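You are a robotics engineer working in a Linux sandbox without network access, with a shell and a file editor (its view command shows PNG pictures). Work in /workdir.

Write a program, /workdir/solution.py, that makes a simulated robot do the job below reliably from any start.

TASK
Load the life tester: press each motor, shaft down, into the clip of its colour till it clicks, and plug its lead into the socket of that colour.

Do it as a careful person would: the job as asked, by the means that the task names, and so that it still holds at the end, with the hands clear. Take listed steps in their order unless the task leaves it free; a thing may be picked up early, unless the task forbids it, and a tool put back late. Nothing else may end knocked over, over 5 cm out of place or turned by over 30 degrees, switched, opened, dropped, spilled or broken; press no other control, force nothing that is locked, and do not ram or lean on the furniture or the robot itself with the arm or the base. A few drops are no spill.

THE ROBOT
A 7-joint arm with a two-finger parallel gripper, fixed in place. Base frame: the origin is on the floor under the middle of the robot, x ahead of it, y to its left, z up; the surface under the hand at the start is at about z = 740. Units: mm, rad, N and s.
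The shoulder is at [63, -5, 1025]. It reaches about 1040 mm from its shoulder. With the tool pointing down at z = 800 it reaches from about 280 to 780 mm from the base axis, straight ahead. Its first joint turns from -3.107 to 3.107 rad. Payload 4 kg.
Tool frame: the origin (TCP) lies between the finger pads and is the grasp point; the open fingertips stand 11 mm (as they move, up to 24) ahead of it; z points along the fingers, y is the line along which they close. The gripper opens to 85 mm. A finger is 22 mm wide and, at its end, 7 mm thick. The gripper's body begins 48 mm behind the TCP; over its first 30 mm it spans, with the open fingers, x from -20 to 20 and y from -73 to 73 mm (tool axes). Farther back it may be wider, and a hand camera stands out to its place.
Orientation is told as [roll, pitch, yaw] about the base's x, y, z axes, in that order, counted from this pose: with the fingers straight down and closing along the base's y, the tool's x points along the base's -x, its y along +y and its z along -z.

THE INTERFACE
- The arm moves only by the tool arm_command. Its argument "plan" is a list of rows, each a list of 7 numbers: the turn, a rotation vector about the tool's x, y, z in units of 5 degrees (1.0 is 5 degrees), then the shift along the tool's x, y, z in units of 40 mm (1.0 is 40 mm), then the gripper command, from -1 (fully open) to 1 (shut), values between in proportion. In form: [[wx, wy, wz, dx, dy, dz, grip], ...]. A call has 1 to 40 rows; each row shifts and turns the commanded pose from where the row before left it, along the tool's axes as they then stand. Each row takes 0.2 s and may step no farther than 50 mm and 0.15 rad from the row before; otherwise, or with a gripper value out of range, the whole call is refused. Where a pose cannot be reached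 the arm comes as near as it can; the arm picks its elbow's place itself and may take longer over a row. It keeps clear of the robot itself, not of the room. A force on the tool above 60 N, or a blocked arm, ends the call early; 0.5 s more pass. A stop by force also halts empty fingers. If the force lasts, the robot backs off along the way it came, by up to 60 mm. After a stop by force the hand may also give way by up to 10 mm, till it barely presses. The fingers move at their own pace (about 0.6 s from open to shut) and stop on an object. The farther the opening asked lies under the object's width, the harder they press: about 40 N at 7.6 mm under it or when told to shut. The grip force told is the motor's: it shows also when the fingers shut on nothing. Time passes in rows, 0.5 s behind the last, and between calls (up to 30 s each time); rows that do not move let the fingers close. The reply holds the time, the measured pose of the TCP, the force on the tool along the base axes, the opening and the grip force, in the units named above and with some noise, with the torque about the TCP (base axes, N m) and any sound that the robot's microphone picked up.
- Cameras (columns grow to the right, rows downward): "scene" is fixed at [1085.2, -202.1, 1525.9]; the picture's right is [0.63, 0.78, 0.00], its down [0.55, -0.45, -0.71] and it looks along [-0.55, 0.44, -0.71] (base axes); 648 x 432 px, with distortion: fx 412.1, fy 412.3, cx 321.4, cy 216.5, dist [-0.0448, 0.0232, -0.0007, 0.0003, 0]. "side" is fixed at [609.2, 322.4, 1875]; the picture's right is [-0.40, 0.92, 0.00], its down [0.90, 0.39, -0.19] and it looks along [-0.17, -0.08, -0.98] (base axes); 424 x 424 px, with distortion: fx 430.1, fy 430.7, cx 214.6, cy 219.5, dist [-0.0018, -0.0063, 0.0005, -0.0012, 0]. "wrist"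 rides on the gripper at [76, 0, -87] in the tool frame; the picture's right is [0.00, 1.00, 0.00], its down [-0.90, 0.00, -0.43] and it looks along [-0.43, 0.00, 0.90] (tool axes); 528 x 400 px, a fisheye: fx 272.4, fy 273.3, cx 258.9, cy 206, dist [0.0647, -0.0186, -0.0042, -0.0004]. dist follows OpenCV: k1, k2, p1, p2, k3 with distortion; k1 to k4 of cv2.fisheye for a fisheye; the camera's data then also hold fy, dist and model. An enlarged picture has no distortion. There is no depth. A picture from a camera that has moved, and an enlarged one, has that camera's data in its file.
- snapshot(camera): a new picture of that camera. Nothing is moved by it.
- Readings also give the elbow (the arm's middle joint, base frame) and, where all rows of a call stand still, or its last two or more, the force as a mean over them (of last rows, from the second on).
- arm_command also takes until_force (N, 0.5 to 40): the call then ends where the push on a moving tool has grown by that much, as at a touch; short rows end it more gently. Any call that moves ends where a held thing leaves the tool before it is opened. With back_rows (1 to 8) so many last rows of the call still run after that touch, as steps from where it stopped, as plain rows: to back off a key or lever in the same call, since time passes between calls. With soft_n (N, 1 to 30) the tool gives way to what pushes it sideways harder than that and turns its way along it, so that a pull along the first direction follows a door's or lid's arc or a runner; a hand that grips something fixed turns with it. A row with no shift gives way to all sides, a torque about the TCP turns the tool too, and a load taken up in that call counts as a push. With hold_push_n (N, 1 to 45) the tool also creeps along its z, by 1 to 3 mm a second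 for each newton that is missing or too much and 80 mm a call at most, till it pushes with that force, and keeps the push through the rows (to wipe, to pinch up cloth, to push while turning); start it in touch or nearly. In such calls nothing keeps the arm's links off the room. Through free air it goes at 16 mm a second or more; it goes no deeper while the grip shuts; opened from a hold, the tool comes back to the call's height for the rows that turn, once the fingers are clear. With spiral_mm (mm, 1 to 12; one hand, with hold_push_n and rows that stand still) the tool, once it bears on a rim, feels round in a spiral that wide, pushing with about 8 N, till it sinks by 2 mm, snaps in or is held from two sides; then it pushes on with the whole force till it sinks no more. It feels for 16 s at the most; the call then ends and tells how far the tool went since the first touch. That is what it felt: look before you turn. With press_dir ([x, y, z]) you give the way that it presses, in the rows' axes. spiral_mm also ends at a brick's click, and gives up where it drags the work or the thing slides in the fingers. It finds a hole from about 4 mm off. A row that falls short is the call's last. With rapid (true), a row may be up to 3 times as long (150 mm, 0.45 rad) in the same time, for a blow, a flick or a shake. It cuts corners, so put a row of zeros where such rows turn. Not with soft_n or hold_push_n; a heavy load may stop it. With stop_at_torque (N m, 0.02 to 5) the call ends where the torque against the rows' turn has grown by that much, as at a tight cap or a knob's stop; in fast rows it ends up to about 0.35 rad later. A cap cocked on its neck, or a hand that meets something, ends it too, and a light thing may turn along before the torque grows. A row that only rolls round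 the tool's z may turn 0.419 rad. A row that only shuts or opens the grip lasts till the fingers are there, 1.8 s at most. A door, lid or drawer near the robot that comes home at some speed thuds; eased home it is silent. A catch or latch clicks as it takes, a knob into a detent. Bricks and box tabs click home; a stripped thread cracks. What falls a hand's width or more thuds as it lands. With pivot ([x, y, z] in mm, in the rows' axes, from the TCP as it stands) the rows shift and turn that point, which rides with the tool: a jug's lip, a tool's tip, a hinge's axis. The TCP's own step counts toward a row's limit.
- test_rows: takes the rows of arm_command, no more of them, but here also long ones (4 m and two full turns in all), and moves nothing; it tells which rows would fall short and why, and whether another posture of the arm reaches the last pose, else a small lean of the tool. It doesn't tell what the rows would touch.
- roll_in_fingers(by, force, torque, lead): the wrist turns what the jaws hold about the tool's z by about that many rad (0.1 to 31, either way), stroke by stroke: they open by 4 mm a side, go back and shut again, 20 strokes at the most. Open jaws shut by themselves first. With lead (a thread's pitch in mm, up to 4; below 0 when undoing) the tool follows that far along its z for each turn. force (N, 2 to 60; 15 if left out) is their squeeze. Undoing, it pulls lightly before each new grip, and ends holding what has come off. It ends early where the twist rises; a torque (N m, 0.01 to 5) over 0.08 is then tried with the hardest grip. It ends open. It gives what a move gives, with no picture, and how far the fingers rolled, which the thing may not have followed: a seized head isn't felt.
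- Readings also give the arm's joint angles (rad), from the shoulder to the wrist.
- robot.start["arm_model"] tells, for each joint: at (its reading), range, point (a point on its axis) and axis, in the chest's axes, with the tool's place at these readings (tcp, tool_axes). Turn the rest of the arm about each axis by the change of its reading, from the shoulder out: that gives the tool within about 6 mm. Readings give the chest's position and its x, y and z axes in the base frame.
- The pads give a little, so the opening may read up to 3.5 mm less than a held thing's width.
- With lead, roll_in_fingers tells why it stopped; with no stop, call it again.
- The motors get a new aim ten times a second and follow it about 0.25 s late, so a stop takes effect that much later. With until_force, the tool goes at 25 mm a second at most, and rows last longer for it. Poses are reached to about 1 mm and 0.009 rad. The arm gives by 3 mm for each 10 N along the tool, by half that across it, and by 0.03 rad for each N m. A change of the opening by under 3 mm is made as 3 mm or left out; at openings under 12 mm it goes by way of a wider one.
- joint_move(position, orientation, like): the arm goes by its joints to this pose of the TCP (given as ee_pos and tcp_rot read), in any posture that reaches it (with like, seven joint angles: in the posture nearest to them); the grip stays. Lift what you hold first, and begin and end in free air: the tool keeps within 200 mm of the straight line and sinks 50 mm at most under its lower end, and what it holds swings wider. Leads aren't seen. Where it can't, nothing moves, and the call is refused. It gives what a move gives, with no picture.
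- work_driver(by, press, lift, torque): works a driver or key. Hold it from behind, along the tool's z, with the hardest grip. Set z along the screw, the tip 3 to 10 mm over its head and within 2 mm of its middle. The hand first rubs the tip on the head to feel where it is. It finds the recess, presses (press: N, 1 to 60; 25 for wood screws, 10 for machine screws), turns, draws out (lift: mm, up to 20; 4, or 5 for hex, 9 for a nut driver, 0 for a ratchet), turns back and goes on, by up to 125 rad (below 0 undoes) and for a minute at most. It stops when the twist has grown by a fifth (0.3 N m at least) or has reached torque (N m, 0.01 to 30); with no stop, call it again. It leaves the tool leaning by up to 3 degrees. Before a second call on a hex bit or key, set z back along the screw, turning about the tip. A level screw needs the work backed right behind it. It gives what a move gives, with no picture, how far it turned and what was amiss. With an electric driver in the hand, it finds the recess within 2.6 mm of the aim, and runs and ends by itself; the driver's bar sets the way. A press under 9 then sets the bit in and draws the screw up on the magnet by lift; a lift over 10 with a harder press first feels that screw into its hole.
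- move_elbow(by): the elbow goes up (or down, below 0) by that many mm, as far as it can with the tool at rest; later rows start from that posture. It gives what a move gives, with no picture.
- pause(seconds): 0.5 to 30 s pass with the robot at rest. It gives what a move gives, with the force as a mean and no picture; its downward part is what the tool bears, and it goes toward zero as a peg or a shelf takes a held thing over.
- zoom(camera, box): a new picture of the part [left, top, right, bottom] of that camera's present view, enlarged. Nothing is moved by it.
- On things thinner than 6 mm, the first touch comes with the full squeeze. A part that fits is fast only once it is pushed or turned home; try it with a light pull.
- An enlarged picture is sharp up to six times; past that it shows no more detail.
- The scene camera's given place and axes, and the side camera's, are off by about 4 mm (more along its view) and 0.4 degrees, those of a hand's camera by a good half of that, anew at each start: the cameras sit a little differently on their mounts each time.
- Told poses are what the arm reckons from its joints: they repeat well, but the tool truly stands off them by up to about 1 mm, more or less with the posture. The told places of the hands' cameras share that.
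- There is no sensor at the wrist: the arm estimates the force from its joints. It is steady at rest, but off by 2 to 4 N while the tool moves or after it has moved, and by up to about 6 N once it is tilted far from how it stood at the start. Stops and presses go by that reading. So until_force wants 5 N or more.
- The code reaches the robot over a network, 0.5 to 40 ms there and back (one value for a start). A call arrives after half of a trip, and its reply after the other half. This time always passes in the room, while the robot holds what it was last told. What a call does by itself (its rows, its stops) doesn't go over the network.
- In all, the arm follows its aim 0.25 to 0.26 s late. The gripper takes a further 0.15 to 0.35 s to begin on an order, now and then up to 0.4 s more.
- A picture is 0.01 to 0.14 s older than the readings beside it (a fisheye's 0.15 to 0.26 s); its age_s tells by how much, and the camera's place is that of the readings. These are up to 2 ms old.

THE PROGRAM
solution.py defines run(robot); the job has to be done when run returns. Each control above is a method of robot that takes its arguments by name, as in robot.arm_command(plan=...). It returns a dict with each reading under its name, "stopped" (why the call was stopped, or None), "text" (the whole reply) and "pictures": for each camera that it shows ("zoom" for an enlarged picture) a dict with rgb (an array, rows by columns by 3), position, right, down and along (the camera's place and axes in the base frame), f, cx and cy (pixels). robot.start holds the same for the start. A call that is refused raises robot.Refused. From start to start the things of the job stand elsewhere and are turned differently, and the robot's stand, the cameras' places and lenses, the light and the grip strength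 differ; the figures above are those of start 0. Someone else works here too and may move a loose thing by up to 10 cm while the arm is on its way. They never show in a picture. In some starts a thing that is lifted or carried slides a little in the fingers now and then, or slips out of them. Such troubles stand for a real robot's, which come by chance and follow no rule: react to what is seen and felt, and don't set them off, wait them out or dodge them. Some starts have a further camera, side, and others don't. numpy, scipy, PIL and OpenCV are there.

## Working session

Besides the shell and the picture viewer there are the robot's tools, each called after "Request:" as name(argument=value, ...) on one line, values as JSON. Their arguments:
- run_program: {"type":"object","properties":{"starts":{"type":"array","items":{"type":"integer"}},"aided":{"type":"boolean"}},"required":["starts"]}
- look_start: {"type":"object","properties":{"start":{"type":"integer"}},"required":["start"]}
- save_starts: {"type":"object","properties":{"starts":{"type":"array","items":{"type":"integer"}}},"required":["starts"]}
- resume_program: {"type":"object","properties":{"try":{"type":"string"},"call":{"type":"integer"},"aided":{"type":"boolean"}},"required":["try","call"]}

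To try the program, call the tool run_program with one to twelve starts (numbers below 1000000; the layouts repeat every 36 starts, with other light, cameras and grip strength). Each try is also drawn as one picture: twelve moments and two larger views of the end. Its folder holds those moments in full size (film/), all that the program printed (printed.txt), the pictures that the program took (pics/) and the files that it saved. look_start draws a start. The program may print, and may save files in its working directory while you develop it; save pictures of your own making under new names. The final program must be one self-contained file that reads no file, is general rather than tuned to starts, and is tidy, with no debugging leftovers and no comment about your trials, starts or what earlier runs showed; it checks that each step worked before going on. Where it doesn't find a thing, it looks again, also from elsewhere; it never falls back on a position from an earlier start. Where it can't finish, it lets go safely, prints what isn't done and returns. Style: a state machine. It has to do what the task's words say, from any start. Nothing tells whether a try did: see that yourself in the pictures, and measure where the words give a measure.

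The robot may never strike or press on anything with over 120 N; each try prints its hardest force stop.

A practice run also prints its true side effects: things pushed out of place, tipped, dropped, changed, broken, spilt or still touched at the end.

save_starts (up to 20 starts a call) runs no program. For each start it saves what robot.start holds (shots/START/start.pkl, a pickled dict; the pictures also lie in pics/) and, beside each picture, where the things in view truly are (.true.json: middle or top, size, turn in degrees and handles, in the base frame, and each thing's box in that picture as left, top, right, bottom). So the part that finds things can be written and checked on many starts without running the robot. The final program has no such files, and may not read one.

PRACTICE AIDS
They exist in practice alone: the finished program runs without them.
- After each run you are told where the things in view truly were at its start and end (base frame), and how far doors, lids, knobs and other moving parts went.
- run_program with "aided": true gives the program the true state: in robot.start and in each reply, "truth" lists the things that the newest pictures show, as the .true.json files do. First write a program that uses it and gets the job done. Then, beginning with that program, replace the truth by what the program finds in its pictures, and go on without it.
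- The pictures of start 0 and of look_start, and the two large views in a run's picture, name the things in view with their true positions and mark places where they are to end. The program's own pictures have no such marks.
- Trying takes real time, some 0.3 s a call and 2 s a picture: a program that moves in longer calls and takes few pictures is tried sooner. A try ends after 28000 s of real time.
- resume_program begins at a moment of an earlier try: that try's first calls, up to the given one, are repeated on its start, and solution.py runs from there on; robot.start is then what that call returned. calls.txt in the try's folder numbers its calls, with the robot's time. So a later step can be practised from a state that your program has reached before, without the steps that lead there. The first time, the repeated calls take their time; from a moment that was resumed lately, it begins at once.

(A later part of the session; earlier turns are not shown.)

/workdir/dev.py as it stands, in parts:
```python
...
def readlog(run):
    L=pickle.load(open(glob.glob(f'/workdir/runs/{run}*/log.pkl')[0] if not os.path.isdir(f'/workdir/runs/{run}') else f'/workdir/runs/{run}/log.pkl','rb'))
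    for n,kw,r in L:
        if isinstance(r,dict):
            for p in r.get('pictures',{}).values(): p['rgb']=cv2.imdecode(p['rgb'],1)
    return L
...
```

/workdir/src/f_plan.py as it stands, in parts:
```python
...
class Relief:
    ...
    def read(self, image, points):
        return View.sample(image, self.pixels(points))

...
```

```bash
cd /workdir && sed -n 296,322p src/g_job.py; cat src/f_plan.py
```

```text
        if FORCE('hoist', channel): legs = None  #dbg
        channel.failed["grasp"] += 1
        if not legs or channel.failed["grasp"] % 4 == 0:
            return self.find_plug
        self.plan, self.onward = legs
        if not self.take(self.hover(refind_motor), 1.2 if direct else None):
            return self.missed
        del channel.failed["grasp"]
        return (self.carry_motor if direct else self.lay_motor) if self.lift() else self.dropped

    def lift(self):
        """Lifts what is held till its lead hangs free, and brings it to where the second leg begins."""
        arm, path = self.arm, self.plan.path
        self.retreat = [path[2], path[1]]
        return (arm.move(*path[2:4], until_force=10) and arm.move(path[4])
                and arm.travel(self.onward.path[0], self.onward.posture) and arm.stay(5) and self.holding())

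    def lay_motor(self):
        path = self.onward.path
        self.retreat = path[2:]
        if not self.arm.move(*path[1:3], step=20, rest=1):
            return self.dropped
        self.set_down(path[3])
        return self.moved_aside

    def carry_motor(self):
        arm, path = self.arm, self.onward.path

# ---------------------------------------------------------------- the bench

class Tester:
    """The tester's pose, and where along it the clip and the socket of each colour are."""

    def __init__(self, pose, clips, sockets):
        self.pose, self.clips, self.sockets = pose, clips, sockets

    def clip(self, colour):
        return self.pose.nudged([0, self.clips[colour], 0, 0, 0, 0])

    def socket(self, colour):
        return self.pose.nudged([FACE, self.sockets[colour], SOCKET_HEIGHT - RIM_HEIGHT, 0, 0, 0])

    def seated(self, colour):
        return self.clip(colour) * stood(CAP_HOME)

    def in_lane(self, colour, points):
        """Which points lie on the strip before a clip where its lead is to be laid."""
        x, y, _ = np.moveaxis(self.clip(colour).local(points), -1, 0)
        return (-225 < x) & (x < FACE) & (np.abs(y) < 55)

    def distance(self, points):
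        """How far from its case these points lie, seen from above; below 0 over it."""
        (x, y, _), local = CASE, self.pose.local(points)
        return np.maximum(np.abs(local[..., 0] - np.mean(x)) - np.ptp(x) / 2, np.abs(local[..., 1]) - y[1])

    def on_bench(self, point, margin):
        return (np.abs(self.pose.local(point)[:2]) < (370, 620)).all() and self.distance(point) > margin

    @property
    def parts(self):
        return [self.pose(block(*CASE))] + [self.clip(colour)(CLIP) for colour in COLOURS]


class Relief:
    """How high things stand over the bench round the tester, as the pictures last showed it."""

    CELL, SIZE, CORNER = 2.0, (380, 640), (-400, -640, -RIM_HEIGHT)
    FOOT, PLUG, RACK, MOTOR, BIN = 6, 13, 21, 26, 85

    def __init__(self, tester):
        self.tester, self.frame = tester, tester.pose.nudged([*self.CORNER, 0, 0, 0])
        self.cells = self.frame(self.CELL * grid(*map(range, self.SIZE))).reshape(*self.SIZE, 3)
        self.heights, self.leads = np.zeros(self.SIZE), np.zeros(self.SIZE, np.float32)
        self.layers = []

    def pixels(self, points):
        return self.frame.local(points)[..., 1::-1] / self.CELL

    def read(self, image, points):
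        return View.sample(image, self.pixels(points))

    def footprint(self, corners):
        mask = np.zeros(self.SIZE, np.uint8)
        return cv2.fillConvexPoly(mask, cv2.convexHull((16 * self.pixels(corners)).astype(np.int32)), 1, shift=4) > 0

    def note(self, view):
        def wide(mask, size):
            return cv2.morphologyEx(np.uint8(mask), cv2.MORPH_OPEN, view.disc(size))

        corners = self.pixels(view.at_height(grid((0, view.size[0]), (0, view.size[1]))[:, :2], BENCH))
        low, high = (np.clip(end, 0, self.SIZE[::-1]).astype(int) for end in (corners.min(0), corners.max(0)))
        if (high <= low).any():
            return
        window = np.s_[low[1]:high[1], low[0]:high[0]]
        cells = self.cells[window]
        hidden = cv2.dilate(view.mask_of(self.tester.parts) | view.hand_mask, view.disc(5))
        white, bright = view.paint("white") > 0.5, np.max([view.paint(colour) for colour in HUES], 0) > 0.5
        kinds = {self.FOOT: wide(view.paint("black") > 0.6, 5), self.PLUG: wide(white, 6), self.RACK: wide(white, 20),
                 self.MOTOR: wide(bright, 4.5), self.BIN: wide(bright, 28)}
        heights = [height * view.sample(mask & (hidden == 0), view.project(cells + UP * min(height - 2, 20)))
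                   for height, mask in kinds.items()]
        seen = view.shows(cells) & (view.sample(hidden, view.project(cells)) == 0)
        self.heights[window][seen] = np.max(heights, 0)[seen]
        self.leads[window][seen] = view.sample(view.paint("lead"), view.project(cells + UP * 3))[seen] > 0.4

    def prepare(self, own, motors, seated):
        """Works out the distances to all that stands about, but for the thing with the corners `own`."""
        heights = self.heights.copy()
        for corners in motors:
            heights[self.footprint(corners)] = self.MOTOR
        heights[self.footprint(own)] = 0
        for corners in self.tester.parts + seated:
            mask = self.footprint(corners)
            heights[mask] = np.maximum(heights[mask], round(corners[:, 2].max() - BENCH))
        self.layers = []
        for height in np.unique(heights)[1:]:
            outside, inside = (cv2.distanceTransform(np.uint8(mask), cv2.DIST_L2, 3)
                               for mask in (heights < height, heights >= height))
            self.layers.append((height, (outside - inside - np.sign(outside - inside) / 2) * self.CELL))

    def clearance(self, stations, opening):
        """How much room the hand has at each station; room below it counts double."""
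        stations = np.array(stations)
        points = hand_points(opening) @ axes_at(stations).transpose(0, 2, 1) + stations[:, None, :3]
        pixels, z = self.pixels(points), points[..., 2] - BENCH
        gaps = [np.maximum(View.sample(distances, pixels), 2 * (z - height)).min(1) for height, distances in self.layers]
        return np.min(gaps + [2 * z.min(1) + 2], 0)

    def room(self, points):
        """The distance from each of a table of points to the nearest thing."""
        return self.read(self.layers[0][1], points)

    def lead_side(self, motor):
        """To which side a lying motor's lead bends from the cap: from -1 (right) to 1 (left)."""
        left, right = (self.read(self.leads, motor(grid(np.arange(-24, 27, 2), side * np.arange(9, 28, 2)))[None]).sum()
                       for side in (1, -1))
        return np.clip((left - right) / 20, -1, 1)

    def leads_under(self, stations, opening, width):
        """About how many mm of lead lie under the fingertips as they close at each station."""
        sweep = grid(np.arange(-11, 11.1, 2), np.r_[-opening / 2 - 6:-width / 2:2, opening / 2 + 6:width / 2:-2], [fingertip(width) - 2])
        stations = np.array(stations)
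        return 1.3 * self.read(self.leads, sweep @ axes_at(stations).transpose(0, 2, 1) + stations[:, None, :3]).sum(1)


# ---------------------------------------------------------------- planning

# A grip names where the pads' ends reach to along a thing, how far they go past its axis, and the tool's angles to it.
Grip = namedtuple("Grip", "width opening along bite skew roll tilt")
Plan = namedtuple("Plan", "cost grip path posture")
ROOM = 2.0
# An opening in which a flat plug has room but can't roll, and one in which it just can.
CAGE, WIDE_CAGE = 16.8, 20.2
# All grips that will do for moving a thing, with their costs.
MOTOR_GRIPS = [(2.5 * abs(skew) + 3 * abs(roll) + abs(tilt) + 0.05 * abs(along - 25) + 0.03 * (38 - opening),
                Grip(2 * MOTOR_RADIUS, opening + 14 * abs(skew), along, 6, skew + side, roll, tilt))
               for skew, side, roll, tilt, along, opening
               in product((0, -0.5, 0.5), (0, np.pi), (0, -0.25, 0.25), (0, -0.4, 0.4, -0.75, 0.75), (19, 25, 33), (38, 32))]
PLUG_GRIPS = [(abs(tilt) + 2 * abs(skew) + 0.05 * abs(along) + 0.05 * (27 - opening),
               Grip(PLUG_WIDTH, opening, along, 3, skew + side, 0, tilt))
              for side, skew, tilt, along, opening
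              in product((0, np.pi), (0, -0.4, 0.4), (0, -0.4, 0.4, -0.75, 0.75), (0, -10, 12), (27, 21))]


def grasp_at(thing, grip):
    """The station for this grip on a lying thing, or None where the bench is in the way."""
    frame = Rot.from_euler("ZY", [thing.heading, -np.arcsin(thing.R[2, 0])]).as_matrix()
    R, untilted = (frame @ axes_at([0, 0, 0, grip.skew, grip.roll, tilt]) for tilt in (grip.tilt, 0))
    ahead, down = untilted[:, 0] * np.sign(np.cos(grip.skew)), untilted[:, 2]
    tip = np.array([(x, 0, fingertip(grip.width) + z) for x, z in PAD_TIP]) @ R.T
    place = thing([grip.along, 0, 0]) - ahead * (tip @ ahead).max() + down * (grip.bite - (tip @ down).max())
    lowest = min((hand_points(width) @ R[2]).min() for width in (grip.width, grip.opening)) + place[2]
    back = max(BENCH + 2.4 - lowest, 0) / -down[2]
    return station_of(Pose(place - back * down, R), thing.heading + grip.skew) if grip.bite - back > 0.5 else None


def on_cap(clip, height, grip, heading):
    """The station for a grip on the cap of a motor that stands so high."""
    return station_with(clip.p + UP * (height - grip.along), (heading, 0, grip.tilt), [0, 0, fingertip(grip.width)])


def approach(grasp):
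    return [at_height(grasp, TRAVEL_HEIGHT + 40 * abs(np.sin(grasp[5]))), grasp]


def windings(start, heading):
    """The ways to turn from one heading to another, by at most about two thirds of a turn."""
    short = wrap(heading - start)
    return [start + by for by in (short, short - np.sign(short) * 2 * np.pi) if abs(by) < 4.4]


def pads_reach(held, width):
    """How far along a held thing the pads reach."""
    points = held.local(pads_shape(width).edges[0])
    return points[np.abs(points[:, 2]) < 24, 0].max(initial=-np.inf)


def shaft_down(held, heading):
    """The tool's angles that stand a held motor on its shaft."""
    return heading, 0, np.arctan2(-held.R[0, 0], held.R[2, 0])


def nose_level(held, heading):
    """The tool's angles that hold a plug level, with the camera behind it."""
    return heading, 0, np.arctan2(-held.R[2, 0], -held.R[0, 0])


class Planner:
    """Chooses grips and paths that keep clear of things and within the arm's reach."""

    def __init__(self, joints, tester, relief):
        self.joints, self.tester, self.relief = joints, tester, relief

    def grasps(self, thing, grips, failed):
        """Of these grips, those that have room: each with its cost and station, the cheapest first."""
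        options = [(cost, grip, grasp_at(thing, grip)) for cost, grip in grips]
        options = [option for option in options if option[2] is not None]
        rated = []
        for opening in {grip.opening for _, grip, _ in options}:
            costs, some, stations = zip(*(option for option in options if option[1].opening == opening))
            rooms = self.relief.clearance(stations, opening)
            leads = self.relief.leads_under(stations, opening, some[0].width)
            rated += [(cost + 0.3 * max(7 - room, 0) + 0.03 * lead + 2 * failed[grip[2:]], grip, station)
                      for cost, grip, station, room, lead in zip(costs, some, stations, rooms, leads) if room > ROOM]
        return sorted(rated, key=lambda option: option[0])

    def best(self, options):
        """The cheapest of these (cost, grip, path) that the arm can follow."""
        options = sorted(options, key=lambda option: option[0])[:120]
        for k in range(0, len(options), 40):
            spare, postures = self.joints.rate([path for _, _, path in options[k:k + 40]])
            plans = [Plan(cost + 6 * max(0.35 - left, 0), grip, path, posture)
                     for (cost, grip, path), left, posture in zip(options[k:], spare, postures) if left > SPARE]
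            if plans:
                return min(plans, key=lambda plan: plan.cost)
        return None

    def carry_height(self, place):
        """A height at which the hanging plug clears what may lie on the way from or to a place."""
        return BENCH + (350 if self.tester.pose.local(place)[0] > -120 else 290)

    def pick_up(self, grasps):
        """The best way to take a motor by one of these grasps and to lift it till its plug hangs free."""
        options = []
        for (cost, grip, grasp), lean in product(grasps, (1, 0)):
            inward = -0.2 * ramp(np.linalg.norm(grasp[:2]), 600, 950) * grasp[:3] * [1, 1, 0]
            free = at_height(shifted(grasp, inward), BENCH + 270) * [1, 1, 1, 1, lean, lean]
            path = [*approach(grasp), shifted(grasp, UP * 70), free, at_height(free, self.carry_height(grasp[:3]) + 10)]
            options.append((cost + 0.3 * (1 - lean), grip, path))
        return self.best(options)

    def to_clip(self, colour, grip, held, side):
        """Lays the plug flat before the tester, then swings the motor upright over its clip, best leaning to that side."""
        clip, options = self.tester.clip(colour), []
        for lean in (-1.3, -1.05, -0.8, 0.8, 1.05, 1.3):
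            laying, standing = (clip.heading, 0, 0), shaft_down(held, clip.heading + lean - np.sign(lean) * np.pi)
            stops = [(-200, self.carry_height(clip.p) - clip.p[2], laying), (-200, 155, laying), (-100, 75, laying),
                     (-30, 75, standing), (0, 52, standing), (0, CAP_LOOSE, standing)]
            path = [station_with(clip([x, 0.0006 * x * self.tester.clips[colour], z]), angles, held.p) for x, z, angles in stops]
            options.append((1.5 * abs(abs(lean) - 1.05) + max(-np.sign(lean) * side, 0), grip, path))
        rooms = self.relief.clearance([path[-1] for _, _, path in options], grip.opening)
        return self.best([option for option, room in zip(options, rooms) if room > ROOM + 1])

    def by_the_cap(self, motor, tilt, failed):
        grips = [(2 * abs(tilt - 0.72) + 0.03 * (38 - opening), Grip(2 * MOTOR_RADIUS, opening, 16, 8.8, 0, 0, tilt))
                 for opening in (38, 32)]
        return self.pick_up(self.grasps(motor, grips, failed))

    def stand_motor(self, colour, motor, failed, done_side):
        """The two legs that bring a motor to its clip, where a bend of its lead has to face the front."""
        side = 0.8 * done_side - 3 * self.relief.lead_side(motor)
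        dbg('lead side', round(float(self.relief.lead_side(motor)), 2), done_side)  #dbg
        takes = filter(None, (self.by_the_cap(motor, tilt, failed) for tilt in (0.55, 0.72, 0.88)))
        legs = [(take, self.to_clip(colour, take.grip, pose_at(take.path[1]).inverse() * motor, side)) for take in takes]
        return min((pair for pair in legs if pair[1]), key=lambda pair: pair[0].cost + pair[1].cost, default=None)

    def turn_motor(self, colour, stroke):
        """Takes a standing motor from above, with its lead between the fingers, and turns it by a stroke."""
        clip, options = self.tester.clip(colour), []
        for tilt, side in product((0, 0.15, 0.3), (0, np.pi)):
            grip = Grip(2 * MOTOR_RADIUS, 36, 12, 0, side, 0, tilt * np.cos(side))
            start, end = (on_cap(clip, CAP_LOOSE, grip, clip.heading + side + by) for by in (-stroke / 2, stroke / 2))
            options.append((4 * tilt + 0.2 * side, grip, [*approach(start), end]))
        return self.best(options)

    def free_places(self, near, waiting):
        """Level poses on the bench that leave room for a motor and its lead, with their costs."""
        places = self.tester.pose(grid(np.arange(-190, 70, 30), np.arange(-440, 441, 40), [MOTOR_RADIUS - RIM_HEIGHT]))
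        poses = [upright(p, heading_of(p) + side) for p in places for side in (-2.0, -1.5, 1.5, 2.0)
                 if 400 < np.linalg.norm(p[:2]) < 640]
        around, behind = (np.array([pose(strip) for pose in poses])
                          for strip in (grid((-30, 0, 30), (-20, 0, 20)), grid(np.arange(-190, -40, 20), (-10, 10))))
        rooms = np.minimum(self.relief.room(around).min(1), self.tester.distance(around).min(1) - 25)
        leads = cv2.blur(self.relief.leads, (13, 13))
        costs = (0.1 * np.maximum(35 - rooms, 0) + 0.06 * np.maximum(15 - self.relief.room(behind).min(1), 0)
                 + 3 * self.relief.read(leads, around).sum(1) + self.relief.read(leads, behind).sum(1)
                 + 0.002 * np.linalg.norm(around[:, 4] - near, axis=1)
                 + 0.05 * np.maximum(-270 - self.tester.pose.local(behind)[..., 0].min(1), 0)
                 + 1.5 * np.any([self.tester.in_lane(other, around) for other in waiting] + [around[..., 2] < 0], (0, 2)))
        good = (k for k in np.argsort(costs)[:20] if self.by_the_cap(poses[k], 0.72, Counter()))
        return [(costs[k], poses[k]) for k in list(islice(good, 6)) or np.argsort(costs)[:6]]

    def shift(self, thing, grips, failed, waiting, facing, stops):
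        """The two legs that take a thing in any way and lay its motor down in the open, with the lead drawn out.

        The thing is to face so far from the motor's heading, and comes down by these stops: along that heading, and in height.
        """
        grasps = self.grasps(thing, grips, failed)
        take = self.pick_up([next(o for o in grasps if o[1][4:] == angles) for angles in {grip[4:] for _, grip, _ in grasps}])
        if not take:
            return None
        held, options = pose_at(take.path[1]).local(thing.p), []
        for (cost, place), lean in product(self.free_places(thing.p, waiting), (1, 0)):
            angles = np.array([place.heading + facing + take.grip.skew, *take.path[1][4:]])
            path = [station_with(place([x, 0, z - MOTOR_RADIUS]), angles * [1, share, share], held)
                    for (x, z), share in zip([(stops[0][0], self.carry_height(place.p) - BENCH), *stops], (lean, lean, 1, 1))]
            options.append((cost + 0.3 * (1 - lean), take.grip, path))
        put = self.best(options)
        return put and (take, put)

    def shift_motor(self, motor, failed, waiting):
        return self.shift(motor, MOTOR_GRIPS, failed, waiting, 0, [(-130, 200), (0, 24), (0, MOTOR_RADIUS)])

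    def hoist_motor(self, plug, failed):
        return self.shift(plug, PLUG_GRIPS, failed, [], np.pi, [(-20, 240), (-190, 30), (-190, 8)])

    def drawn_clear(self, grasp, lift):
        """A station so far over the grasp on a plug, and well off the tester's face."""
        return shifted(grasp, UP * lift - self.tester.pose.R[:, 0] * max(50 - self.tester.distance(grasp[:3]), 0))

    def insert_plug(self, colour, plug, failed, loop_side):
        """Takes a plug from above and turns it toward its socket, best with its lead looping to that side."""
        socket, options = self.tester.socket(colour), []
        grips = [(2 * abs(tilt) + 0.05 * (27 - opening), Grip(PLUG_WIDTH, opening, -5, 3.2, np.pi, 0, tilt))
                 for tilt in (0, -0.2, -0.4) for opening in (27, 21)]
        for cost, grip, grasp in self.grasps(plug, grips, failed):
            held = pose_at(grasp).inverse() * plug
            for heading in windings(grasp[3], socket.heading + np.pi):
                ends = [station_with(socket([x, 0, z]), nose_level(held, heading), held.p)
                        for x, z in ((-55, 8), (-18, 0), (0, 0))]
                price = 0.3 * abs(heading - grasp[3]) + 1.2 * ((heading - grasp[3]) * loop_side < -1)
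                clear = self.drawn_clear(grasp, 30)
                options.append((cost + price, grip, [*approach(grasp), clear, (clear + ends[0]) / 2, *ends]))
        return self.best(options)

    def roll_in(self, plug, grip, other_way):
        """How to get a rolled plug flat between the pads: how it then lies, and the stations for that.

        The upper pad of a leaning hand comes down on it and tips it over its edge; then the hand rights itself round it.
        """
        left, upper = level(plug.heading + np.pi / 2), plug.R[:, 1] * np.sign(plug.R[2, 1])
        slant = np.arctan2(upper @ left, upper[2])
        sides = np.copysign(1, slant) * np.array([1, -1] if abs(slant) < 0.3 else [1])
        for lean, side in product((0.42, 0.25), sides[::-1] if other_way else sides):
            way, tipped = side * left, side * slant
            pivot = plug.p * [1, 1, 0] + UP * BENCH + way * (5.3 * np.cos(tipped) - 7.2 * np.sin(tipped))
            flat = upright(pivot - 1.5 * way + UP * PLUG_HEIGHT / 2, plug.heading)
            end = grasp_at(flat, grip)
            edge = pose_at(end).local(pivot + way * (WIDE_CAGE / 2 - 1.5) + UP * 3)
            first, last = (15.2 * np.sin(angle - 0.25) for angle in (tipped, max(tipped, 1.07 - lean)))
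            stroke = [station_with(pivot + way * x + UP * z, end[3:] - [0, side * lean, 0], edge)
                      for x, z in ((first, 32), (first, 12.7 - 0.15 * abs(first)), (last, 11.7))] + [end]
            if self.relief.clearance(stroke, WIDE_CAGE).min() > 0:
                return flat, stroke
        return None, None

    def shift_plug(self, colour, plug, failed):
        """Takes a plug in any way and lays it down level in the open before its socket."""
        options, places = [], self.tester.socket(colour)(grid((-110, -85), (0, -25, 25)))
        place = places[self.relief.room(places[None]).clip(0, 35).argmax()]
        for cost, grip, grasp in self.grasps(plug, PLUG_GRIPS, failed)[:30]:
            held, clear = pose_at(grasp).local(plug([-10, 0, 0])), self.drawn_clear(grasp, max(25, BENCH + 60 - grasp[2]))
            for heading in windings(grasp[3], self.tester.pose.heading + np.pi + grip.skew):
                end = station_with([*place[:2], BENCH + 9], (heading, 0, grip.tilt), held)
                over, room = at_height(end, clear[2]), self.relief.clearance([end], grip.opening)[0]
                price = 0.3 * abs(heading - grasp[3]) + 0.5 * max(ROOM - room, 0)
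                options.append((cost + price, grip, [*approach(grasp), clear, (clear + over) / 2, over, end]))
        return self.best(options)
```

```bash
cd /workdir && cat src/d_find.py src/a_base.py; cat lg.sh; ls runs | tail -12
```

```text
# ---------------------------------------------------------------- finding things

def camera_place(view, tool):
    """Where the hand's camera sits in the tool's frame, judged by the open fingers in its picture."""
    pads, steps = pads_shape(OPEN), np.arange(-8, 8.1)
    rough, _ = slide(view, pads, tool, grid(steps, steps, (-4, 0, 4)) @ view.pose.R.T)
    seen, share = fit([view], pads, rough, (3, 3, 3, 0, 0, 0), (2, 1, 0.7, 0.5))
    return CAMERA - tool.local(seen.p) if share > 0.4 else None


def clip_row(view):
    """The clips that stand in a row in this view: the row's direction, and their places by colour."""
    marks = [(colour, place) for colour in COLOURS
             for place, _ in view.blobs(view.paint(colour) > 0.5, BENCH + RIM_HEIGHT - 8, 450, 1900)]
    best, row = 2.0, None
    for (colour_a, a), (colour_b, b) in combinations(marks, 2):
        span = np.linalg.norm(b - a)
        steps = round(span / PITCH)
        if colour_a == colour_b or not 1 <= steps <= 5 or abs(span - steps * PITCH) > 12:
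            continue
        members, score = {}, 0.0
        for colour, place in marks:
            k = round((place - a) @ (b - a) / span ** 2 * steps)
            miss = np.linalg.norm(place - a - (b - a) * k / steps)
            if 0 <= k <= steps and miss < 10 and colour not in members:
                members[colour] = place
                score += 1 - miss / 30
        if score > best:
            best, row = score, (unit(b - a), members)
    return row


def rough_tester(row):
    """The pose of the middle of a row of clips, facing the robot."""
    along, members = row
    middle = np.mean(list(members.values()), 0)
    back = np.cross(along, UP)
    return upright([*middle[:2], BENCH + RIM_HEIGHT], heading_of(back * np.sign(back @ middle)))


def best_matches(view, shape, anchor, places):
    """The best level pose of a shape with its anchor point at one of these places, and the best that faces the other way."""
    middle, turns = places.mean(0), [turn(UP * heading) for heading in np.arange(24) * np.pi / 12]
    matches = sorted((slide(view, shape, Pose(middle - R @ anchor, R), places - middle, gap=1.4) for R in turns),
                     key=lambda one: -one[1])
    reverse = next(one for one in matches if one[0].R[:, 0] @ matches[0][0].R[:, 0] < -0.5)
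    return [pose for pose, match in (matches[0], reverse) if match > max(0.2, 0.6 * matches[0][1])]


def match_of(view, shape, pose, gap=0.9):
    return slide(view, shape, pose, np.zeros((1, 3)), gap)[1]


def roll_of(pose):
    """How far a thing is turned about its x from lying flat, either way up."""
    return wrap(2 * np.arctan2(pose.R[2, 1], pose.R[2, 2])) / 2


def settle_motor(view, shape, pose):
    """Fits a motor that lies about level on the bench, and gives its match."""
    pose, _ = fit([view], shape, pose, (3, 3, 0.3, 0, 0.01, 0.15), (3, 2, 1.2))
    pose, _ = fit([view], shape, pose, (2, 2, 1.5, 0, 0.04, 0.05), (1.2, 0.8))
    return pose, match_of(view, shape, pose)


def spots(view, pixels, z, spacing=1.5):
    """The places of these pixels at that height, thinned out."""
    return np.unique((view.at_height(pixels, z)[:, :2] / spacing).round(), axis=0) @ np.eye(2, 3) * spacing + UP * z


def find_motors(view, colour):
    """Motors of that colour that may lie in this view, as (pose, match), the likeliest first."""
    mask = np.uint8(view.paint(colour) > 0.55)
    if colour == "black":
        mask &= cv2.dilate(np.uint8(view.paint("lead") > 0.5), view.disc(26))
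    shape, found = motor_shape(colour), []
    for _, pixels in view.blobs(cv2.erode(mask, view.disc(3)), BENCH + MOTOR_RADIUS, 6, 900):
        places = spots(view, pixels, BENCH + MOTOR_RADIUS)
        near = (places[:, None] + grid((-1.5, 0, 1.5), (-1.5, 0, 1.5))).reshape(-1, 3)
        poses = best_matches(view, shape, [3, 0, 0], np.unique(near, axis=0))
        found += sorted((settle_motor(view, shape, pose) for pose in poses), key=lambda one: -one[1])[:1]
    return sorted(found, key=lambda one: -one[1])


def lifted(view, pose, lift):
    """A plug's pose moved along the line of sight till it is so high over the bench."""
    ray = pose([BAND, 0, 0]) - view.pose.p
    lowest = min(pose(corners)[:, 2].min() for _, corners in plug_shape("black").parts[:2])
    return Pose(pose.p + ray * (BENCH + lift - lowest) / ray[2], pose.R)


def settle_plug(view, shape, pose, lift):
    """Fits a plug that its lead may hold on any edge; gives it with a rating."""
    fits = []
    for roll in np.arange(4) * np.pi / 4:
        guess, _ = fit([view], shape, lifted(view, pose.nudged([0, 0, 0, roll, 0, 0]), lift),
                       (*[2 + lift / 4] * 3, 0.15, 0.15, 0.15), (2.5, 1.5, 1))
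        guess, share = fit([view], shape, guess if lift else lifted(view, guess, 0), (1, 1, 1, 0.2, 0.1, 0.1), (1, 0.6))
        fits.append((guess, share + match_of(view, shape, guess, 0.4) - 0.06 * (lift > 0)))
    return max(fits, key=lambda one: one[1])


def band_colour(view, plug):
    ring = plug(lathe([(BAND, 7)]))
    facing = ring[unit(ring - plug([BAND, 0, 0])) @ unit(view.pose.p - plug.p) > 0.3]
    return max(COLOURS, key=lambda colour: view.sample(view.paint(colour), view.project(facing[None])).sum() if len(facing) else 0)


def find_plugs(view, colour):
    """Plugs of that colour that may lie, lean or hang in this view, as (pose, match), the likeliest first."""
    white = (cv2.morphologyEx(view.whiteness, cv2.MORPH_TOPHAT, view.disc(26)) > 0.6) & (view.hsv[2] > 1.1 * view.grey)
    white = cv2.morphologyEx(cv2.morphologyEx(np.uint8(white), cv2.MORPH_OPEN, view.disc(1.5)), cv2.MORPH_CLOSE, view.disc(7))
    band = np.uint8(view.paint(colour) > (0.05 if colour == "black" else 0.3)) & white
    band = cv2.morphologyEx(cv2.morphologyEx(band, cv2.MORPH_OPEN, view.disc(1.2)), cv2.MORPH_CLOSE, view.disc(5))
    shape, found, steps = plug_shape(colour), [], np.arange(-7.5, 7.6, 1.5)
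    for place, _ in view.blobs(band, BENCH + PLUG_HEIGHT, 6, 170):
        guesses = []
        for heading, pitch, lift in product(np.arange(24) * np.pi / 12, (0, -0.5, 0.5, -1, 1), (0, 10, 22)):
            R = Rot.from_euler("ZY", [heading, pitch]).as_matrix()
            pose = lifted(view, Pose(place - R[:, 0] * BAND, R), lift)
            guesses.append((*slide(view, shape, pose, grid(steps, steps), gap=1.4), lift))
        guesses.sort(key=lambda guess: -guess[1])
        tried = [next(guess for guess in guesses if guess[2] == lift) for lift in (0, 10, 22)]
        tried.append(next(guess for guess in guesses if guess[2] == 0 and abs(guess[0].R[2, 0]) < 0.1))
        pose, _ = max((settle_plug(view, shape, pose, lift) for pose, _, lift in tried), key=lambda one: one[1])
        if band_colour(view, pose) == colour:
            found.append((pose, match_of(view, shape, pose)))
    return sorted(found, key=lambda one: -one[1])


def refind_motor(view, colour, pose):
    """A motor close to where it was seen before, and its match."""
    shape, steps = motor_shape(colour), np.arange(-10, 10.1)
    return settle_motor(view, shape, slide(view, shape, pose, grid(steps, steps))[0])


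def refind_plug(view, colour, pose):
    return next(iter(find_plugs(view, colour)), (pose, 0.0))


def lead_before(view, socket):
    """Whether a lead hangs across a socket."""
    points = socket(grid([-2], np.arange(-9, 9.1), np.arange(-7, 7.1)))
    return (view.sample(view.paint("lead"), view.project(points[None])) > 0.6).sum() > 8


def in_clip(view, colour, clip):
    """The pose of a clip with its motor in it, and the match."""
    steps, fits = np.arange(-4, 4.1), []
    for height in (CAP_HOME, CAP_LOOSE):
        shape = loaded_shape(colour, height)
        pose, share = fit([view], shape, slide(view, shape, clip, grid(steps, steps))[0], (1.5, 1.5, 0.5, 0, 0, 0), (2, 1, 0.7))
        fits.append((pose, (share + match_of(view, shape, pose, 0.4)) / 2))
    return max(fits, key=lambda one: one[1])


def in_socket(view, colour, socket):
    """How far a plug stands out of its socket, and the match."""
    plug, match = slide(view, plug_shape(colour), socket, grid(np.arange(-9, 2, 0.25), (-1, 0, 1)) @ socket.R.T, gap=0.5)
    return -socket.local(plug.p)[0], match


def in_fingers(view, shape, held):
    """The pose in the tool's frame of a held thing that may have slid or swung, if it can be made out."""
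    def rated(pose, doubt):
        pose, share = fit([view], shape, pose, doubt, (1.5, 1, 0.6))
        return share + match_of(view, shape, pose, 0.5), share, view.tool.inverse() * pose

    unmoved = rated(view.tool * held, (0.7, 0.3, 0.7, 0, 0.01, 0.005))
    steps, contact = np.arange(-12, 12.1), Pose([0, 0, fingertip(view.width) - 6], np.eye(3))
    shifts = grid(steps, [0], steps) @ view.tool.R.T
    swung = [view.tool * contact.nudged([0, 0, 0, 0, pitch, 0]) * contact.inverse() * held
             for pitch in np.linspace(-1.5, 1.5, 21)]
    guesses = sorted((slide(view, shape, pose, shifts, gap=0.6) for pose in swung), key=lambda guess: -guess[1])
    moved = max((rated(pose, (2, 0.3, 2, 0, 0.1, 0.01)) for pose, _ in guesses[:5]), key=lambda one: one[0])
    dbg('in_fingers', np.array(unmoved[:2]) * 10, np.array(moved[:2]) * 10, held.local(moved[2].p), round(float((held.R.T @ moved[2].R)[2, 0]), 2))  #dbg
    if moved[0] > unmoved[0] + 0.15:
        return moved[2] if moved[1] > 0.55 else None
    return unmoved[2] if unmoved[1] > 0.35 else None

"""Load the life tester: press each motor into the clip of its colour, then plug its lead in.

Units are mm, rad, N and s; colour hues are in degrees.
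"""
import re
from collections import Counter, namedtuple
from functools import cache, cached_property
from itertools import combinations, islice, product

import cv2
import numpy as np
from scipy.optimize import linear_sum_assignment
from scipy.spatial import ConvexHull
from scipy.spatial.transform import Rotation as Rot

UP = np.array([0.0, 0.0, 1.0])
BENCH = 740.0
# Each paint's hue, how far below and above that it may lie, and the saturation at which it counts as pale.
HUES = {"red": (0, 5, 8, 0.22), "orange": (16, 8, 11, 0.26), "yellow": (39, 11, 14, 0.3),
        "green": (132, 30, 30, 0.22), "blue": (225, 24, 24, 0.22)}
LEAD_HUE = (350, 14, 7, 0.22)
COLOURS = (*HUES, "black")


# ---------------------------------------------------------------- geometry

def unit(v):
    return np.asarray(v, float) / np.linalg.norm(v, axis=-1, keepdims=True)


def wrap(angle):
    return (angle + np.pi) % (2 * np.pi) - np.pi


def level(heading):
    return np.array([np.cos(heading), np.sin(heading), 0.0])


def heading_of(v):
    return np.arctan2(v[1], v[0])


def turn(rotvec):
    return Rot.from_rotvec(rotvec).as_matrix()


def ramp(x, zero, one):
    return np.clip((x - zero) / (one - zero), 0, 1)


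def grid(xs, ys=(0,), zs=(0,)):
    return np.array(list(product(xs, ys, zs)), float)


class Pose:
    """A place and three axes (the columns of R)."""

    def __init__(self, p, R):
        self.p, self.R = np.array(p, float), np.array(R, float)

    def __call__(self, local):
        return np.asarray(local, float) @ self.R.T + self.p

    def __mul__(self, other):
        return Pose(self(other.p), self.R @ other.R)

    def local(self, points):
        return (np.asarray(points, float) - self.p) @ self.R

    def inverse(self):
        return Pose(-self.p @ self.R, self.R.T)

    def nudged(self, x):
        """Shifted by x[:3] and turned by x[3:], both in its own axes."""
        return self * Pose(x[:3], turn(x[3:]))

    @property
    def heading(self):
        return heading_of(self.R[:, 0])


def upright(p, heading):
    return Pose(p, turn(UP * heading))

#!/bin/bash
# lg.sh RUN [regex]
grep -v '^\[.*\] >' /workdir/runs/$1*/log.txt | grep -E "${2:-.}" | sed 's/; the commanded pose now lies on the row.*//; s/stopped in row/stop/; s/the force on the tool changed by as much as was asked/F/; s/array//g; s/  */ /g; s/\[ /[/g' | cut -c1-${3:-130}
031_start5
032_start5
033_start5
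034_start5
035_start10
035_start11
035_start3
035_start4
035_start5
035_start6
035_start7
035_start8
```

```bash
cd /workdir && for s in 10 11 7 8; do echo "== $s"; ./lg.sh 035_start$s 'SETBACK' 110 | head -20; done
```

```text
== 10
[197] SETBACK orange dropped 26.8
[215] SETBACK orange dropped 26.8
[225] SETBACK orange no way to take the plug 26.8
[452] SETBACK yellow missed 21.6
[462] SETBACK yellow missed 21.6
[614] SETBACK orange plug not found 36.1
[635] SETBACK orange dropped 26.8
[645] SETBACK orange no way to take the plug 26.8
[688] SETBACK orange dropped 26.8
[706] SETBACK orange missed 26.8
== 11
[148] SETBACK green dropped 37.9
[179] SETBACK green not found
[196] SETBACK green moved again 26.7
[255] SETBACK black moved again 38.4
[314] SETBACK black missed 38.4
[332] SETBACK black moved again 38.4
[386] SETBACK orange missed 26.7
[397] SETBACK orange missed 27.6
[556] SETBACK red no click 36.0
== 7
[111] SETBACK orange not found
[135] SETBACK orange plug not found 26.9
[159] SETBACK orange not found
[180] SETBACK orange plug not found 26.9
[236] SETBACK blue moved again 37.9
== 8
[342] SETBACK green missed 26.9
[640] SETBACK green no motor in the clip 36.0
[658] SETBACK green dropped 38.4
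[710] SETBACK green moved again 38.4
```

```bash
cd /workdir && cat c.py pp.py; sed -n 1,60p dev.py
```

```text
exec(open('/workdir/dev.py').read())
L=readlog(sys.argv[1])
for k in range(int(sys.argv[2]),min(int(sys.argv[3])+1,len(L))):
    n,kw,r=L[k]
    if isinstance(r,dict) and 'ee_pos' in r:
        print(k,n[:5],len(kw.get('plan',[])),{a:b for a,b in kw.items() if a in('until_force','hold_push_n')},r['time'],station_of(tool_in(r)),r['width'],r.get('mean force',r['ft_force']),r.get('the tool went since the first touch',''),[l for l in r['text'].split('\n') if l.startswith('heard')] or '',(r['stopped'] or '')[:50])
    else: print(k,n)
# pp.py SIZE RUN:k,k,k RUN:k ...
exec(open('/workdir/dev.py').read())
ims=[];labs=[]; size=int(sys.argv[1])
for a in sys.argv[2:]:
    run,ks=a.split(':'); L=readlog(run)
    for k in map(int,ks.split(',')):
        while k<len(L) and L[k][0]!='zoom': k+=1
        if k<len(L): ims.append((255*(L[k][2]['pictures']['zoom']['rgb']/255)**.8).astype(np.uint8)); labs.append(f'{run} {k}')
sheet(ims,min(len(ims),1500//size),labels=labs,size=size)
import pickle, glob, os, sys, json, time
from PIL import Image
for _f in sorted(glob.glob('/workdir/src/[a-y]_*.py')): exec(compile(open(_f).read(),_f,'exec'))
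np.set_printoptions(precision=2,suppress=True,linewidth=200)
LAY=list(range(16))+[52]+list(range(17,36))
def load(s): return pickle.load(open(f'/workdir/shots/{s}/start.pkl','rb'))
def tool_of(r): return Pose(r['ee_pos'],Rot.from_euler('xyz',r['tcp_rot']).as_matrix()@np.diag([-1.,1,-1]))
def img(v,g=0.8): return (255*v.rgb**g).astype(np.uint8).copy()
def show(v,shape,pose,im=None,col=(255,0,255),k=1):
    im=img(v) if im is None else im
    pts=seen_outline(v,shape,pose)[0]
    for u in v.project(pose(pts)) if len(pts) else []:
        cv2.circle(im,tuple(np.round(((u+.5)*k-.5)*16).astype(int)),12,col,-1,cv2.LINE_AA,4)
    return im
def sheet(ims, cols, path='/workdir/tmp/a.png', labels=None, size=None):
    if size: ims=[cv2.resize(i,(size,int(size*i.shape[0]/i.shape[1])),interpolation=cv2.INTER_AREA) for i in ims]
    h=max(i.shape[0] for i in ims); w=max(i.shape[1] for i in ims)
    rows=(len(ims)+cols-1)//cols
    out=np.zeros((rows*h,cols*w,3),np.uint8)
    for k,i in enumerate(ims):
        r,c=divmod(k,cols); out[r*h:r*h+i.shape[0],c*w:c*w+i.shape[1]]=i
        if labels is not None:
            for col,t in (((0,0,0),3),((255,255,0),1)): cv2.putText(out,str(labels[k]),(c*w+3,r*h+14),cv2.FONT_HERSHEY_SIMPLEX,0.45,col,t,cv2.LINE_AA)
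    Image.fromarray(out).save(path)
def readlog(run):
    L=pickle.load(open(glob.glob(f'/workdir/runs/{run}*/log.pkl')[0] if not os.path.isdir(f'/workdir/runs/{run}') else f'/workdir/runs/{run}/log.pkl','rb'))
    for n,kw,r in L:
        if isinstance(r,dict):
            for p in r.get('pictures',{}).values(): p['rgb']=cv2.imdecode(p['rgb'],1)
    return L
def views(L):
    st=L[0][2]; T=tool_in(st); cam=camera_place(View(st['pictures']['wrist'],T(CAMERA)),T); out=[]; tint=None
    for k,(n,kw,r) in enumerate(L):
        if not isinstance(r,dict): continue
        if 'ee_pos' in r: last=r
        if n=='zoom' and kw['camera']=='wrist':
            tint=tint_of(r['pictures']['zoom']) if tint is None else tint
            T=tool_in(last); v=View(r['pictures']['zoom'],T(cam),T,last['width'],tint); v.k=k; v.truth=r.get('truth'); out.append(v)
    return out
def dbg(*a): pass
def keep(*a): pass
def pics(run,ks,cols=4,size=420,g=0.8):
    L=readlog(run); ims=[];labs=[]
    for k in ks:
        while k<len(L) and not (isinstance(L[k][2],dict) and 'zoom' in L[k][2].get('pictures',{})): k+=1
        if k<len(L): ims.append((255*(L[k][2]['pictures']['zoom']['rgb']/255)**g).astype(np.uint8)); labs.append(f'{run} {k}')
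    sheet(ims,cols,labels=labs,size=size)
def plugdata():
    D=pickle.load(open('/workdir/tmp/plugdata.pkl','rb'))
    for o in D:
        def mk(d=o['view']):
            v=View.__new__(View); v.__dict__.update(d); v.rgb=np.float32(d['rgb8']/255); v.pose=Pose(*d['pose']); v.tool=Pose(*d['tool']); v.maps={}; return v
        o['mk']=mk
    return D
```

```bash
cd /workdir && awk -F'[][]' '$2>=490 && $2<=600' runs/035_start11/log.txt | sed 's/array//g; s/  */ /g' | cut -c1-140 | head -70; python pp.py 370 035_start11:505,520,526,532,543,560,570,590
```

```text
[491] ! stopped in row 9: the force on the tool changed by as much as was asked; the commanded pose now lies on the row's line, as far along
[491] entered [ 2.4 -0.6 0.7] [-1. -2.6 0.9]
[491] entered [ 2.4 -0.6 0.7] [-1. -2.6 0.9]
[492] ! heard: snap
[492] push [ 496.9 -206.9 792.1] [-30.9 0.5 6.8] True
[492] push [ 496.9 -206.9 792.1] [-30.9 0.5 6.8] True
[495] eased [ 495.9 -206.7 791.6] [-3.6 -2.2 -0.1] True
[495] > plugged
[497] truth [([503.0, -207.0, 767.0], 90.0)] Counter({'click': 1})
[497] > choose
[497] > find_motor
[501] motor red [428.5 32.8 752.3] (([439.5, 36.2, 752.2]), 0.68)
[501] > plan_motor
[501] lead side 0.0 1.0
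[501] plan red 5 1.4 [38. 16. 8.8 0. 0. 0.7] turn 0.0 lean 0.29
[504] hover [-1.3 1.8 -0.5] 751.7 pitch -0.01 roll -0.0 0.65
[506] down [ 0.1 -0.1 0.2] [-1.5 -1.2 -0.5]
[507] width 24.4
[511] > carry_motor
[514] > stand_motor
[515] in_fingers [11.1 6.8] [11.5 7.3] [ 0.2 -0.1 1. ] -0.03
[515] reach 15.7
[515] stand clip [ 0.8 -0.8 0.9] 0.84
[515] can [7.7] [7.6]
[518] ! stopped in row 9: the force on the tool changed by as much as was asked; the commanded pose now lies on the row's line, as far along
[518] sunk [ 0.3 -1.6 -1.2] [ 2.9 -1.8 1.4]
[519] ! stopped in row 3: it sank and bears again, or is held from two sides (=)
[519] sunk [-0.2 -0.4 -6.2] [ 0.8 -1.3 8.4]
[521] > turn_motor
[525] in clip [0.2 0.2 0.9] 0.53 twist 2.09 (0, 0, 0.0)
[528] width 24.8 [-0.5 -2.2 2.1]
[532] width 24.8 [ 1.1 -3.2 0.6]
[533] ! stopped in row 5: the held thing left the tool (=)
[535] > press_motor
[537] ! stopped in row 12: the force on the tool changed by as much as was asked; the commanded pose now lies on the row's line, as far alon
[537] push [ 550.3 -144.6 861.1] [-2.1 -1.2 4.9] False
[549] push [ 550.2 -149.7 853.1] [-16. -4.7 53.4] False
[553] eased [ 549.8 -147.6 855.1] [-1.6 -5.4 4.9] False
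[556] truth [([550.0, -145.0, 813.0], -6.0)] False 20.6
[556] SETBACK red no click 36.0
[556] > choose
[556] > turn_motor
[560] in clip [-0.3 0.1 0.5] 0.41 twist 0.0 (0, 0, 0.0)
[563] ! stopped in row 1: the held thing left the tool (=)
[563] width 24.4 [-0.5 -2.7 1.1]
[566] > press_motor
[568] ! stopped in row 14: the force on the tool changed by as much as was asked; the commanded pose now lies on the row's line, as far alon
[568] push [ 551.8 -144. 857. ] [0.2 0.6 3.2] False
[578] ! heard: snap
[578] push [ 553.5 -144. 854.6] [-8.7 5.2 49.7] True
[579] ! heard: pop | stopped in row 2: the held thing left the tool (=)
[579] eased [ 554.2 -144.2 855.9] [ 0.4 -0.4 1.7] True
[582] truth [([550.0, -145.0, 812.0], -13.0)] True 21.4
[582] > choose
[582] > find_plug
[586] plug red (([-105.7, 15.8, -63.7]), -0.44, 0.19) 0.98
[586] > plan_plug
[586] plan red 7 2.1 [27. -5. 3.2 3.1 0. -0.2] turn 3.6 lean 0.0
[589] hover [-0.2 -2.4 -0.9] 745.7 pitch 0.41 roll 0.07 0.96
[591] down [-0.8 -0.1 0. ] [ 0.4 -1.4 1.6]
[592] width 15.3
[592] > carry_plug
[595] > insert_plug
[596] in_fingers [15.2 7.2] [15.2 7.4] [-1.7 0.1 -0.3] -0.03
[596] reach -3.6
[596] insert socket [ 0.4 -0.1 -0.2] 0.88 lead False
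[596] can [4.7] [13.6]
[599] ! stopped in row 9: the force on the tool changed by as much as was asked; the commanded pose now lies on the row's line, as far along
[599] entered [ 2.8 -0. -0.2] [-0.8 -0.1 0.1]
[599] entered [ 2.8 -0. -0.2] [-0.8 -0.1 0.1]
```

View /workdir/tmp/a.png

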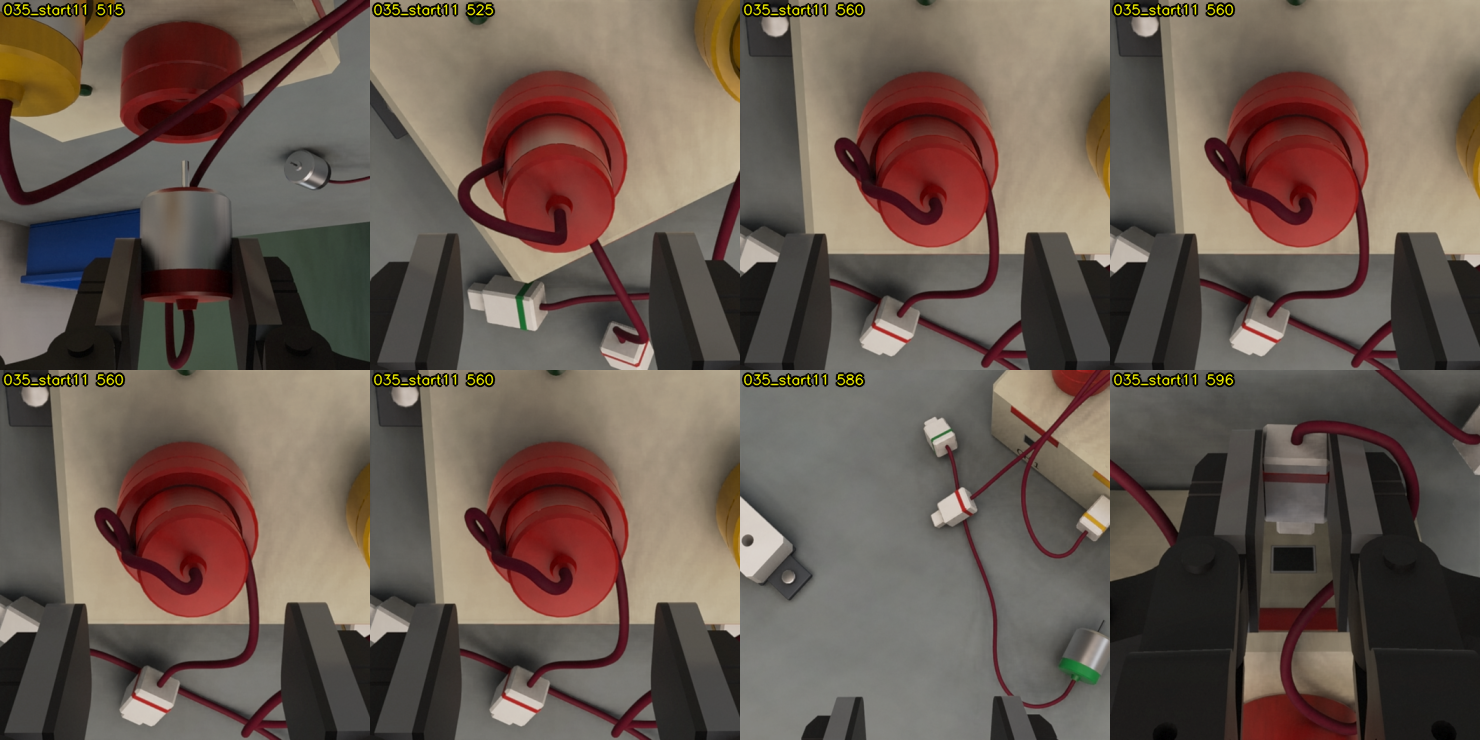

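```bash
cd /workdir && ./lg.sh 035_start3 'seen|SETBACK|plug red|hover|reach' 150 | sed -n '/seen red/,$p' | head -30
```

```text
[478] seen red 0.72 2.5 0.8
[481] seen red 0.76 2.5 0.79
[484] seen red 0.7 2.5 0.8
[484] SETBACK red plug out 26.7
[487] plug red (([-41.4, -0.2, -44.7]), -3.11, -0.02) 0.88
[490] plug red (([-40. , 4.6, -60.3]), -3.1, 0.84) 0.79
[493] hover [-0.3 8.8 15.6] 767.1 pitch -0.08 roll -0.01 0.72
[497] hover [-25.7 0.3 32.5] 797.3 pitch -0.86 roll 1.49 0.66
[498] ! out of reach, approached as far as the arm can: row 23 (row 23: joint 6 at its end (1 is at the shoulder); short by 0.0 mm and 0.087 rad) | he
[499] ! out of reach, approached as far as the arm can: row 1 (row 1: joint 6 at its end (1 is at the shoulder); short by 6.0 mm and 0.105 rad)
[500] SETBACK red missed 26.0
[501] ! out of reach, approached as far as the arm can: row 1 (row 1: joint 6 at its end (1 is at the shoulder); short by 22.0 mm and 0.017 rad)
[501] SETBACK red can't reach the clip 26.7
[502] ! out of reach, approached as far as the arm can: row 1 (row 1: joint 6 at its end (1 is at the shoulder); short by 20.0 mm and 0.017 rad)
[502] SETBACK red can't reach the clip 26.7
[503] ! out of reach, approached as far as the arm can: row 1 (row 1: joint 6 at its end (1 is at the shoulder); short by 18.0 mm and 0.017 rad)
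[503] SETBACK red can't reach the clip 26.7
[504] ! out of reach, approached as far as the arm can: row 1 (row 1: joint 6 at its end (1 is at the shoulder); short by 29.0 mm and 0.0 rad)
[504] SETBACK red can't reach the clip 26.7
[505] ! out of reach, approached as far as the arm can: row 1 (row 1: joint 6 at its end (1 is at the shoulder); short by 25.0 mm and 0.0 rad)
[505] SETBACK red can't reach the clip 26.7
[506] ! out of reach, approached as far as the arm can: row 1 (row 1: joint 6 at its end (1 is at the shoulder); short by 21.0 mm and 0.017 rad)
[506] SETBACK red can't reach the clip 26.7
[507] ! out of reach, approached as far as the arm can: row 1 (row 1: joint 6 at its end (1 is at the shoulder); short by 19.0 mm and 0.0 rad)
[507] SETBACK red can't reach the clip 26.7
[508] ! out of reach, approached as far as the arm can: row 1 (row 1: joint 6 at its end (1 is at the shoulder); short by 14.0 mm and 0.017 rad)
[508] SETBACK red can't reach the clip 26.7
[509] ! out of reach, approached as far as the arm can: row 1 (row 1: joint 6 at its end (1 is at the shoulder); short by 29.0 mm and 0.0 rad)
[509] SETBACK red can't reach the clip 26.7
[510] ! out of reach, approached as far as the arm can: row 1 (row 1: joint 6 at its end (1 is at the shoulder); short by 22.0 mm and 0.017 rad)
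```

```bash
cd /workdir && python c.py 035_start3 491 506 | cut -c1-170; python pp.py 370 035_start3:487,490,493,497; python - <<'E'
exec(open('dev.py').read())
L=readlog('035_start3')
for k in (496,498,501,510): print(L[k][2].get('joint angles'))
print(L[498][2]['text'][:600])
print(L[0][2]['arm_model']['range'])
E
```

```text
491 joint 0 {} 1205.9 [537.9   59.6  940.3   -3.1   -0.    -0.25] 26.7 [-1.5, 0.3, -1.1]   
492 arm_c 6 {} 1207.7 [537.2   60.2  812.6   -3.1   -0.    -0.25] 26.7 [-1.39, -0.82, -1.93]   
493 zoom
494 arm_c 3 {'until_force': 10} 1215.9 [537.4   59.8  930.3   -3.1   -0.    -0.25] 26.7 [-1.0, 0.6, 0.3]   
495 joint 0 {} 1217.4 [539.7   54.4  933.2   -3.11  -0.    -0.08] 26.7 [-1.9, 1.4, -0.8]   
496 arm_c 5 {} 1218.9 [539.9   54.1  828.2   -3.11  -0.    -0.08] 26.7 [0.47, -0.58, -2.22]   
497 zoom
498 arm_c 28 {} 1226.0 [554.    65.1  826.9    0.67  -0.    -0.85] 25.6 [0.9, 14.1, 2.3]  ['heard: pop'] 
499 arm_c 6 {'until_force': 8} 1227.0 [554.1   65.5  826.8    0.66  -0.01  -0.85] 25.6 [2.9, 15.5, 3.6]   
500 arm_c 1 {} 1227.7 [554.1   65.5  826.8    0.66  -0.01  -0.85] 26.0 [2.81, 15.46, 3.68]   
501 arm_c 3 {'until_force': 10} 1228.8 [554.5   57.1  835.6    0.64  -0.01  -0.85] 26.7 [1.7, -0.6, -2.3]   
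502 arm_c 3 {'until_force': 10} 1229.8 [554.4   56.9  847.2    0.64  -0.01  -0.84] 26.7 [-1.0, 0.7, -3.7]   
503 arm_c 3 {'until_force': 10} 1230.7 [554.8   56.8  857.1    0.64  -0.02  -0.84] 26.7 [1.7, 2.1, -2.2]   
504 arm_c 2 {'until_force': 10} 1231.6 [555.1   57.   865.     0.65  -0.01  -0.82] 26.7 [0.2, 3.2, -2.2]   
505 arm_c 2 {'until_force': 10} 1232.4 [554.8   57.3  871.9    0.65  -0.02  -0.82] 26.7 [-1.3, 0.4, -2.8]   
506 arm_c 2 {'until_force': 10} 1233.3 [555.4   57.4  880.1    0.65  -0.02  -0.81] 26.7 [0.6, 2.4, -3.2]   
[-0.403, 0.798, -0.834, 1.758, 0.794, 0.86, 2.389]
[0.332, 1.326, 0.141, 0.552, 0.206, 2.049, 0.447]
[0.353, 1.318, 0.302, 0.557, 0.084, 2.054, 0.494]
[0.387, 1.169, 0.367, 0.632, 0.077, 2.056, 0.546]
time: 1226.0
ee_pos: [554.0, 65.1, 826.9]
tcp_rot: [0.005, -0.852, -2.477]
ft_force: [0.9, 14.1, 2.3]
moment: [-0.78, 0.0, 0.83]
width: 25.6
grip_force: 0.3
joint angles: [0.332, 1.326, 0.141, 0.552, 0.206, 2.049, 0.447]
elbow: [447.9, 128.0, 1126.1]
out of reach, approached as far as the arm can: row 23 (row 23: joint 6 at its end (1 is at the shoulder); short by 0.0 mm and 0.087 rad)
joints allow a turn about the tool's z of: [3.665, -2.618]
chest position: [-0.1, 0.2, 1024.8]
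chest axes: [[1.0, 0.0, 0.0001], [0.0, 1.0, -0.0003], [-0.0001, 0.0003, 1.0]]
heard: pop
[[-3.05433, 3.05433], [-2.19911, 2.19911], [-3.05433, 3.05433], [0.03491, 2.53073], [-3.05433, 3.05433], [-2.04204, 2.04204], [-3.05433, 3.05433]]
```

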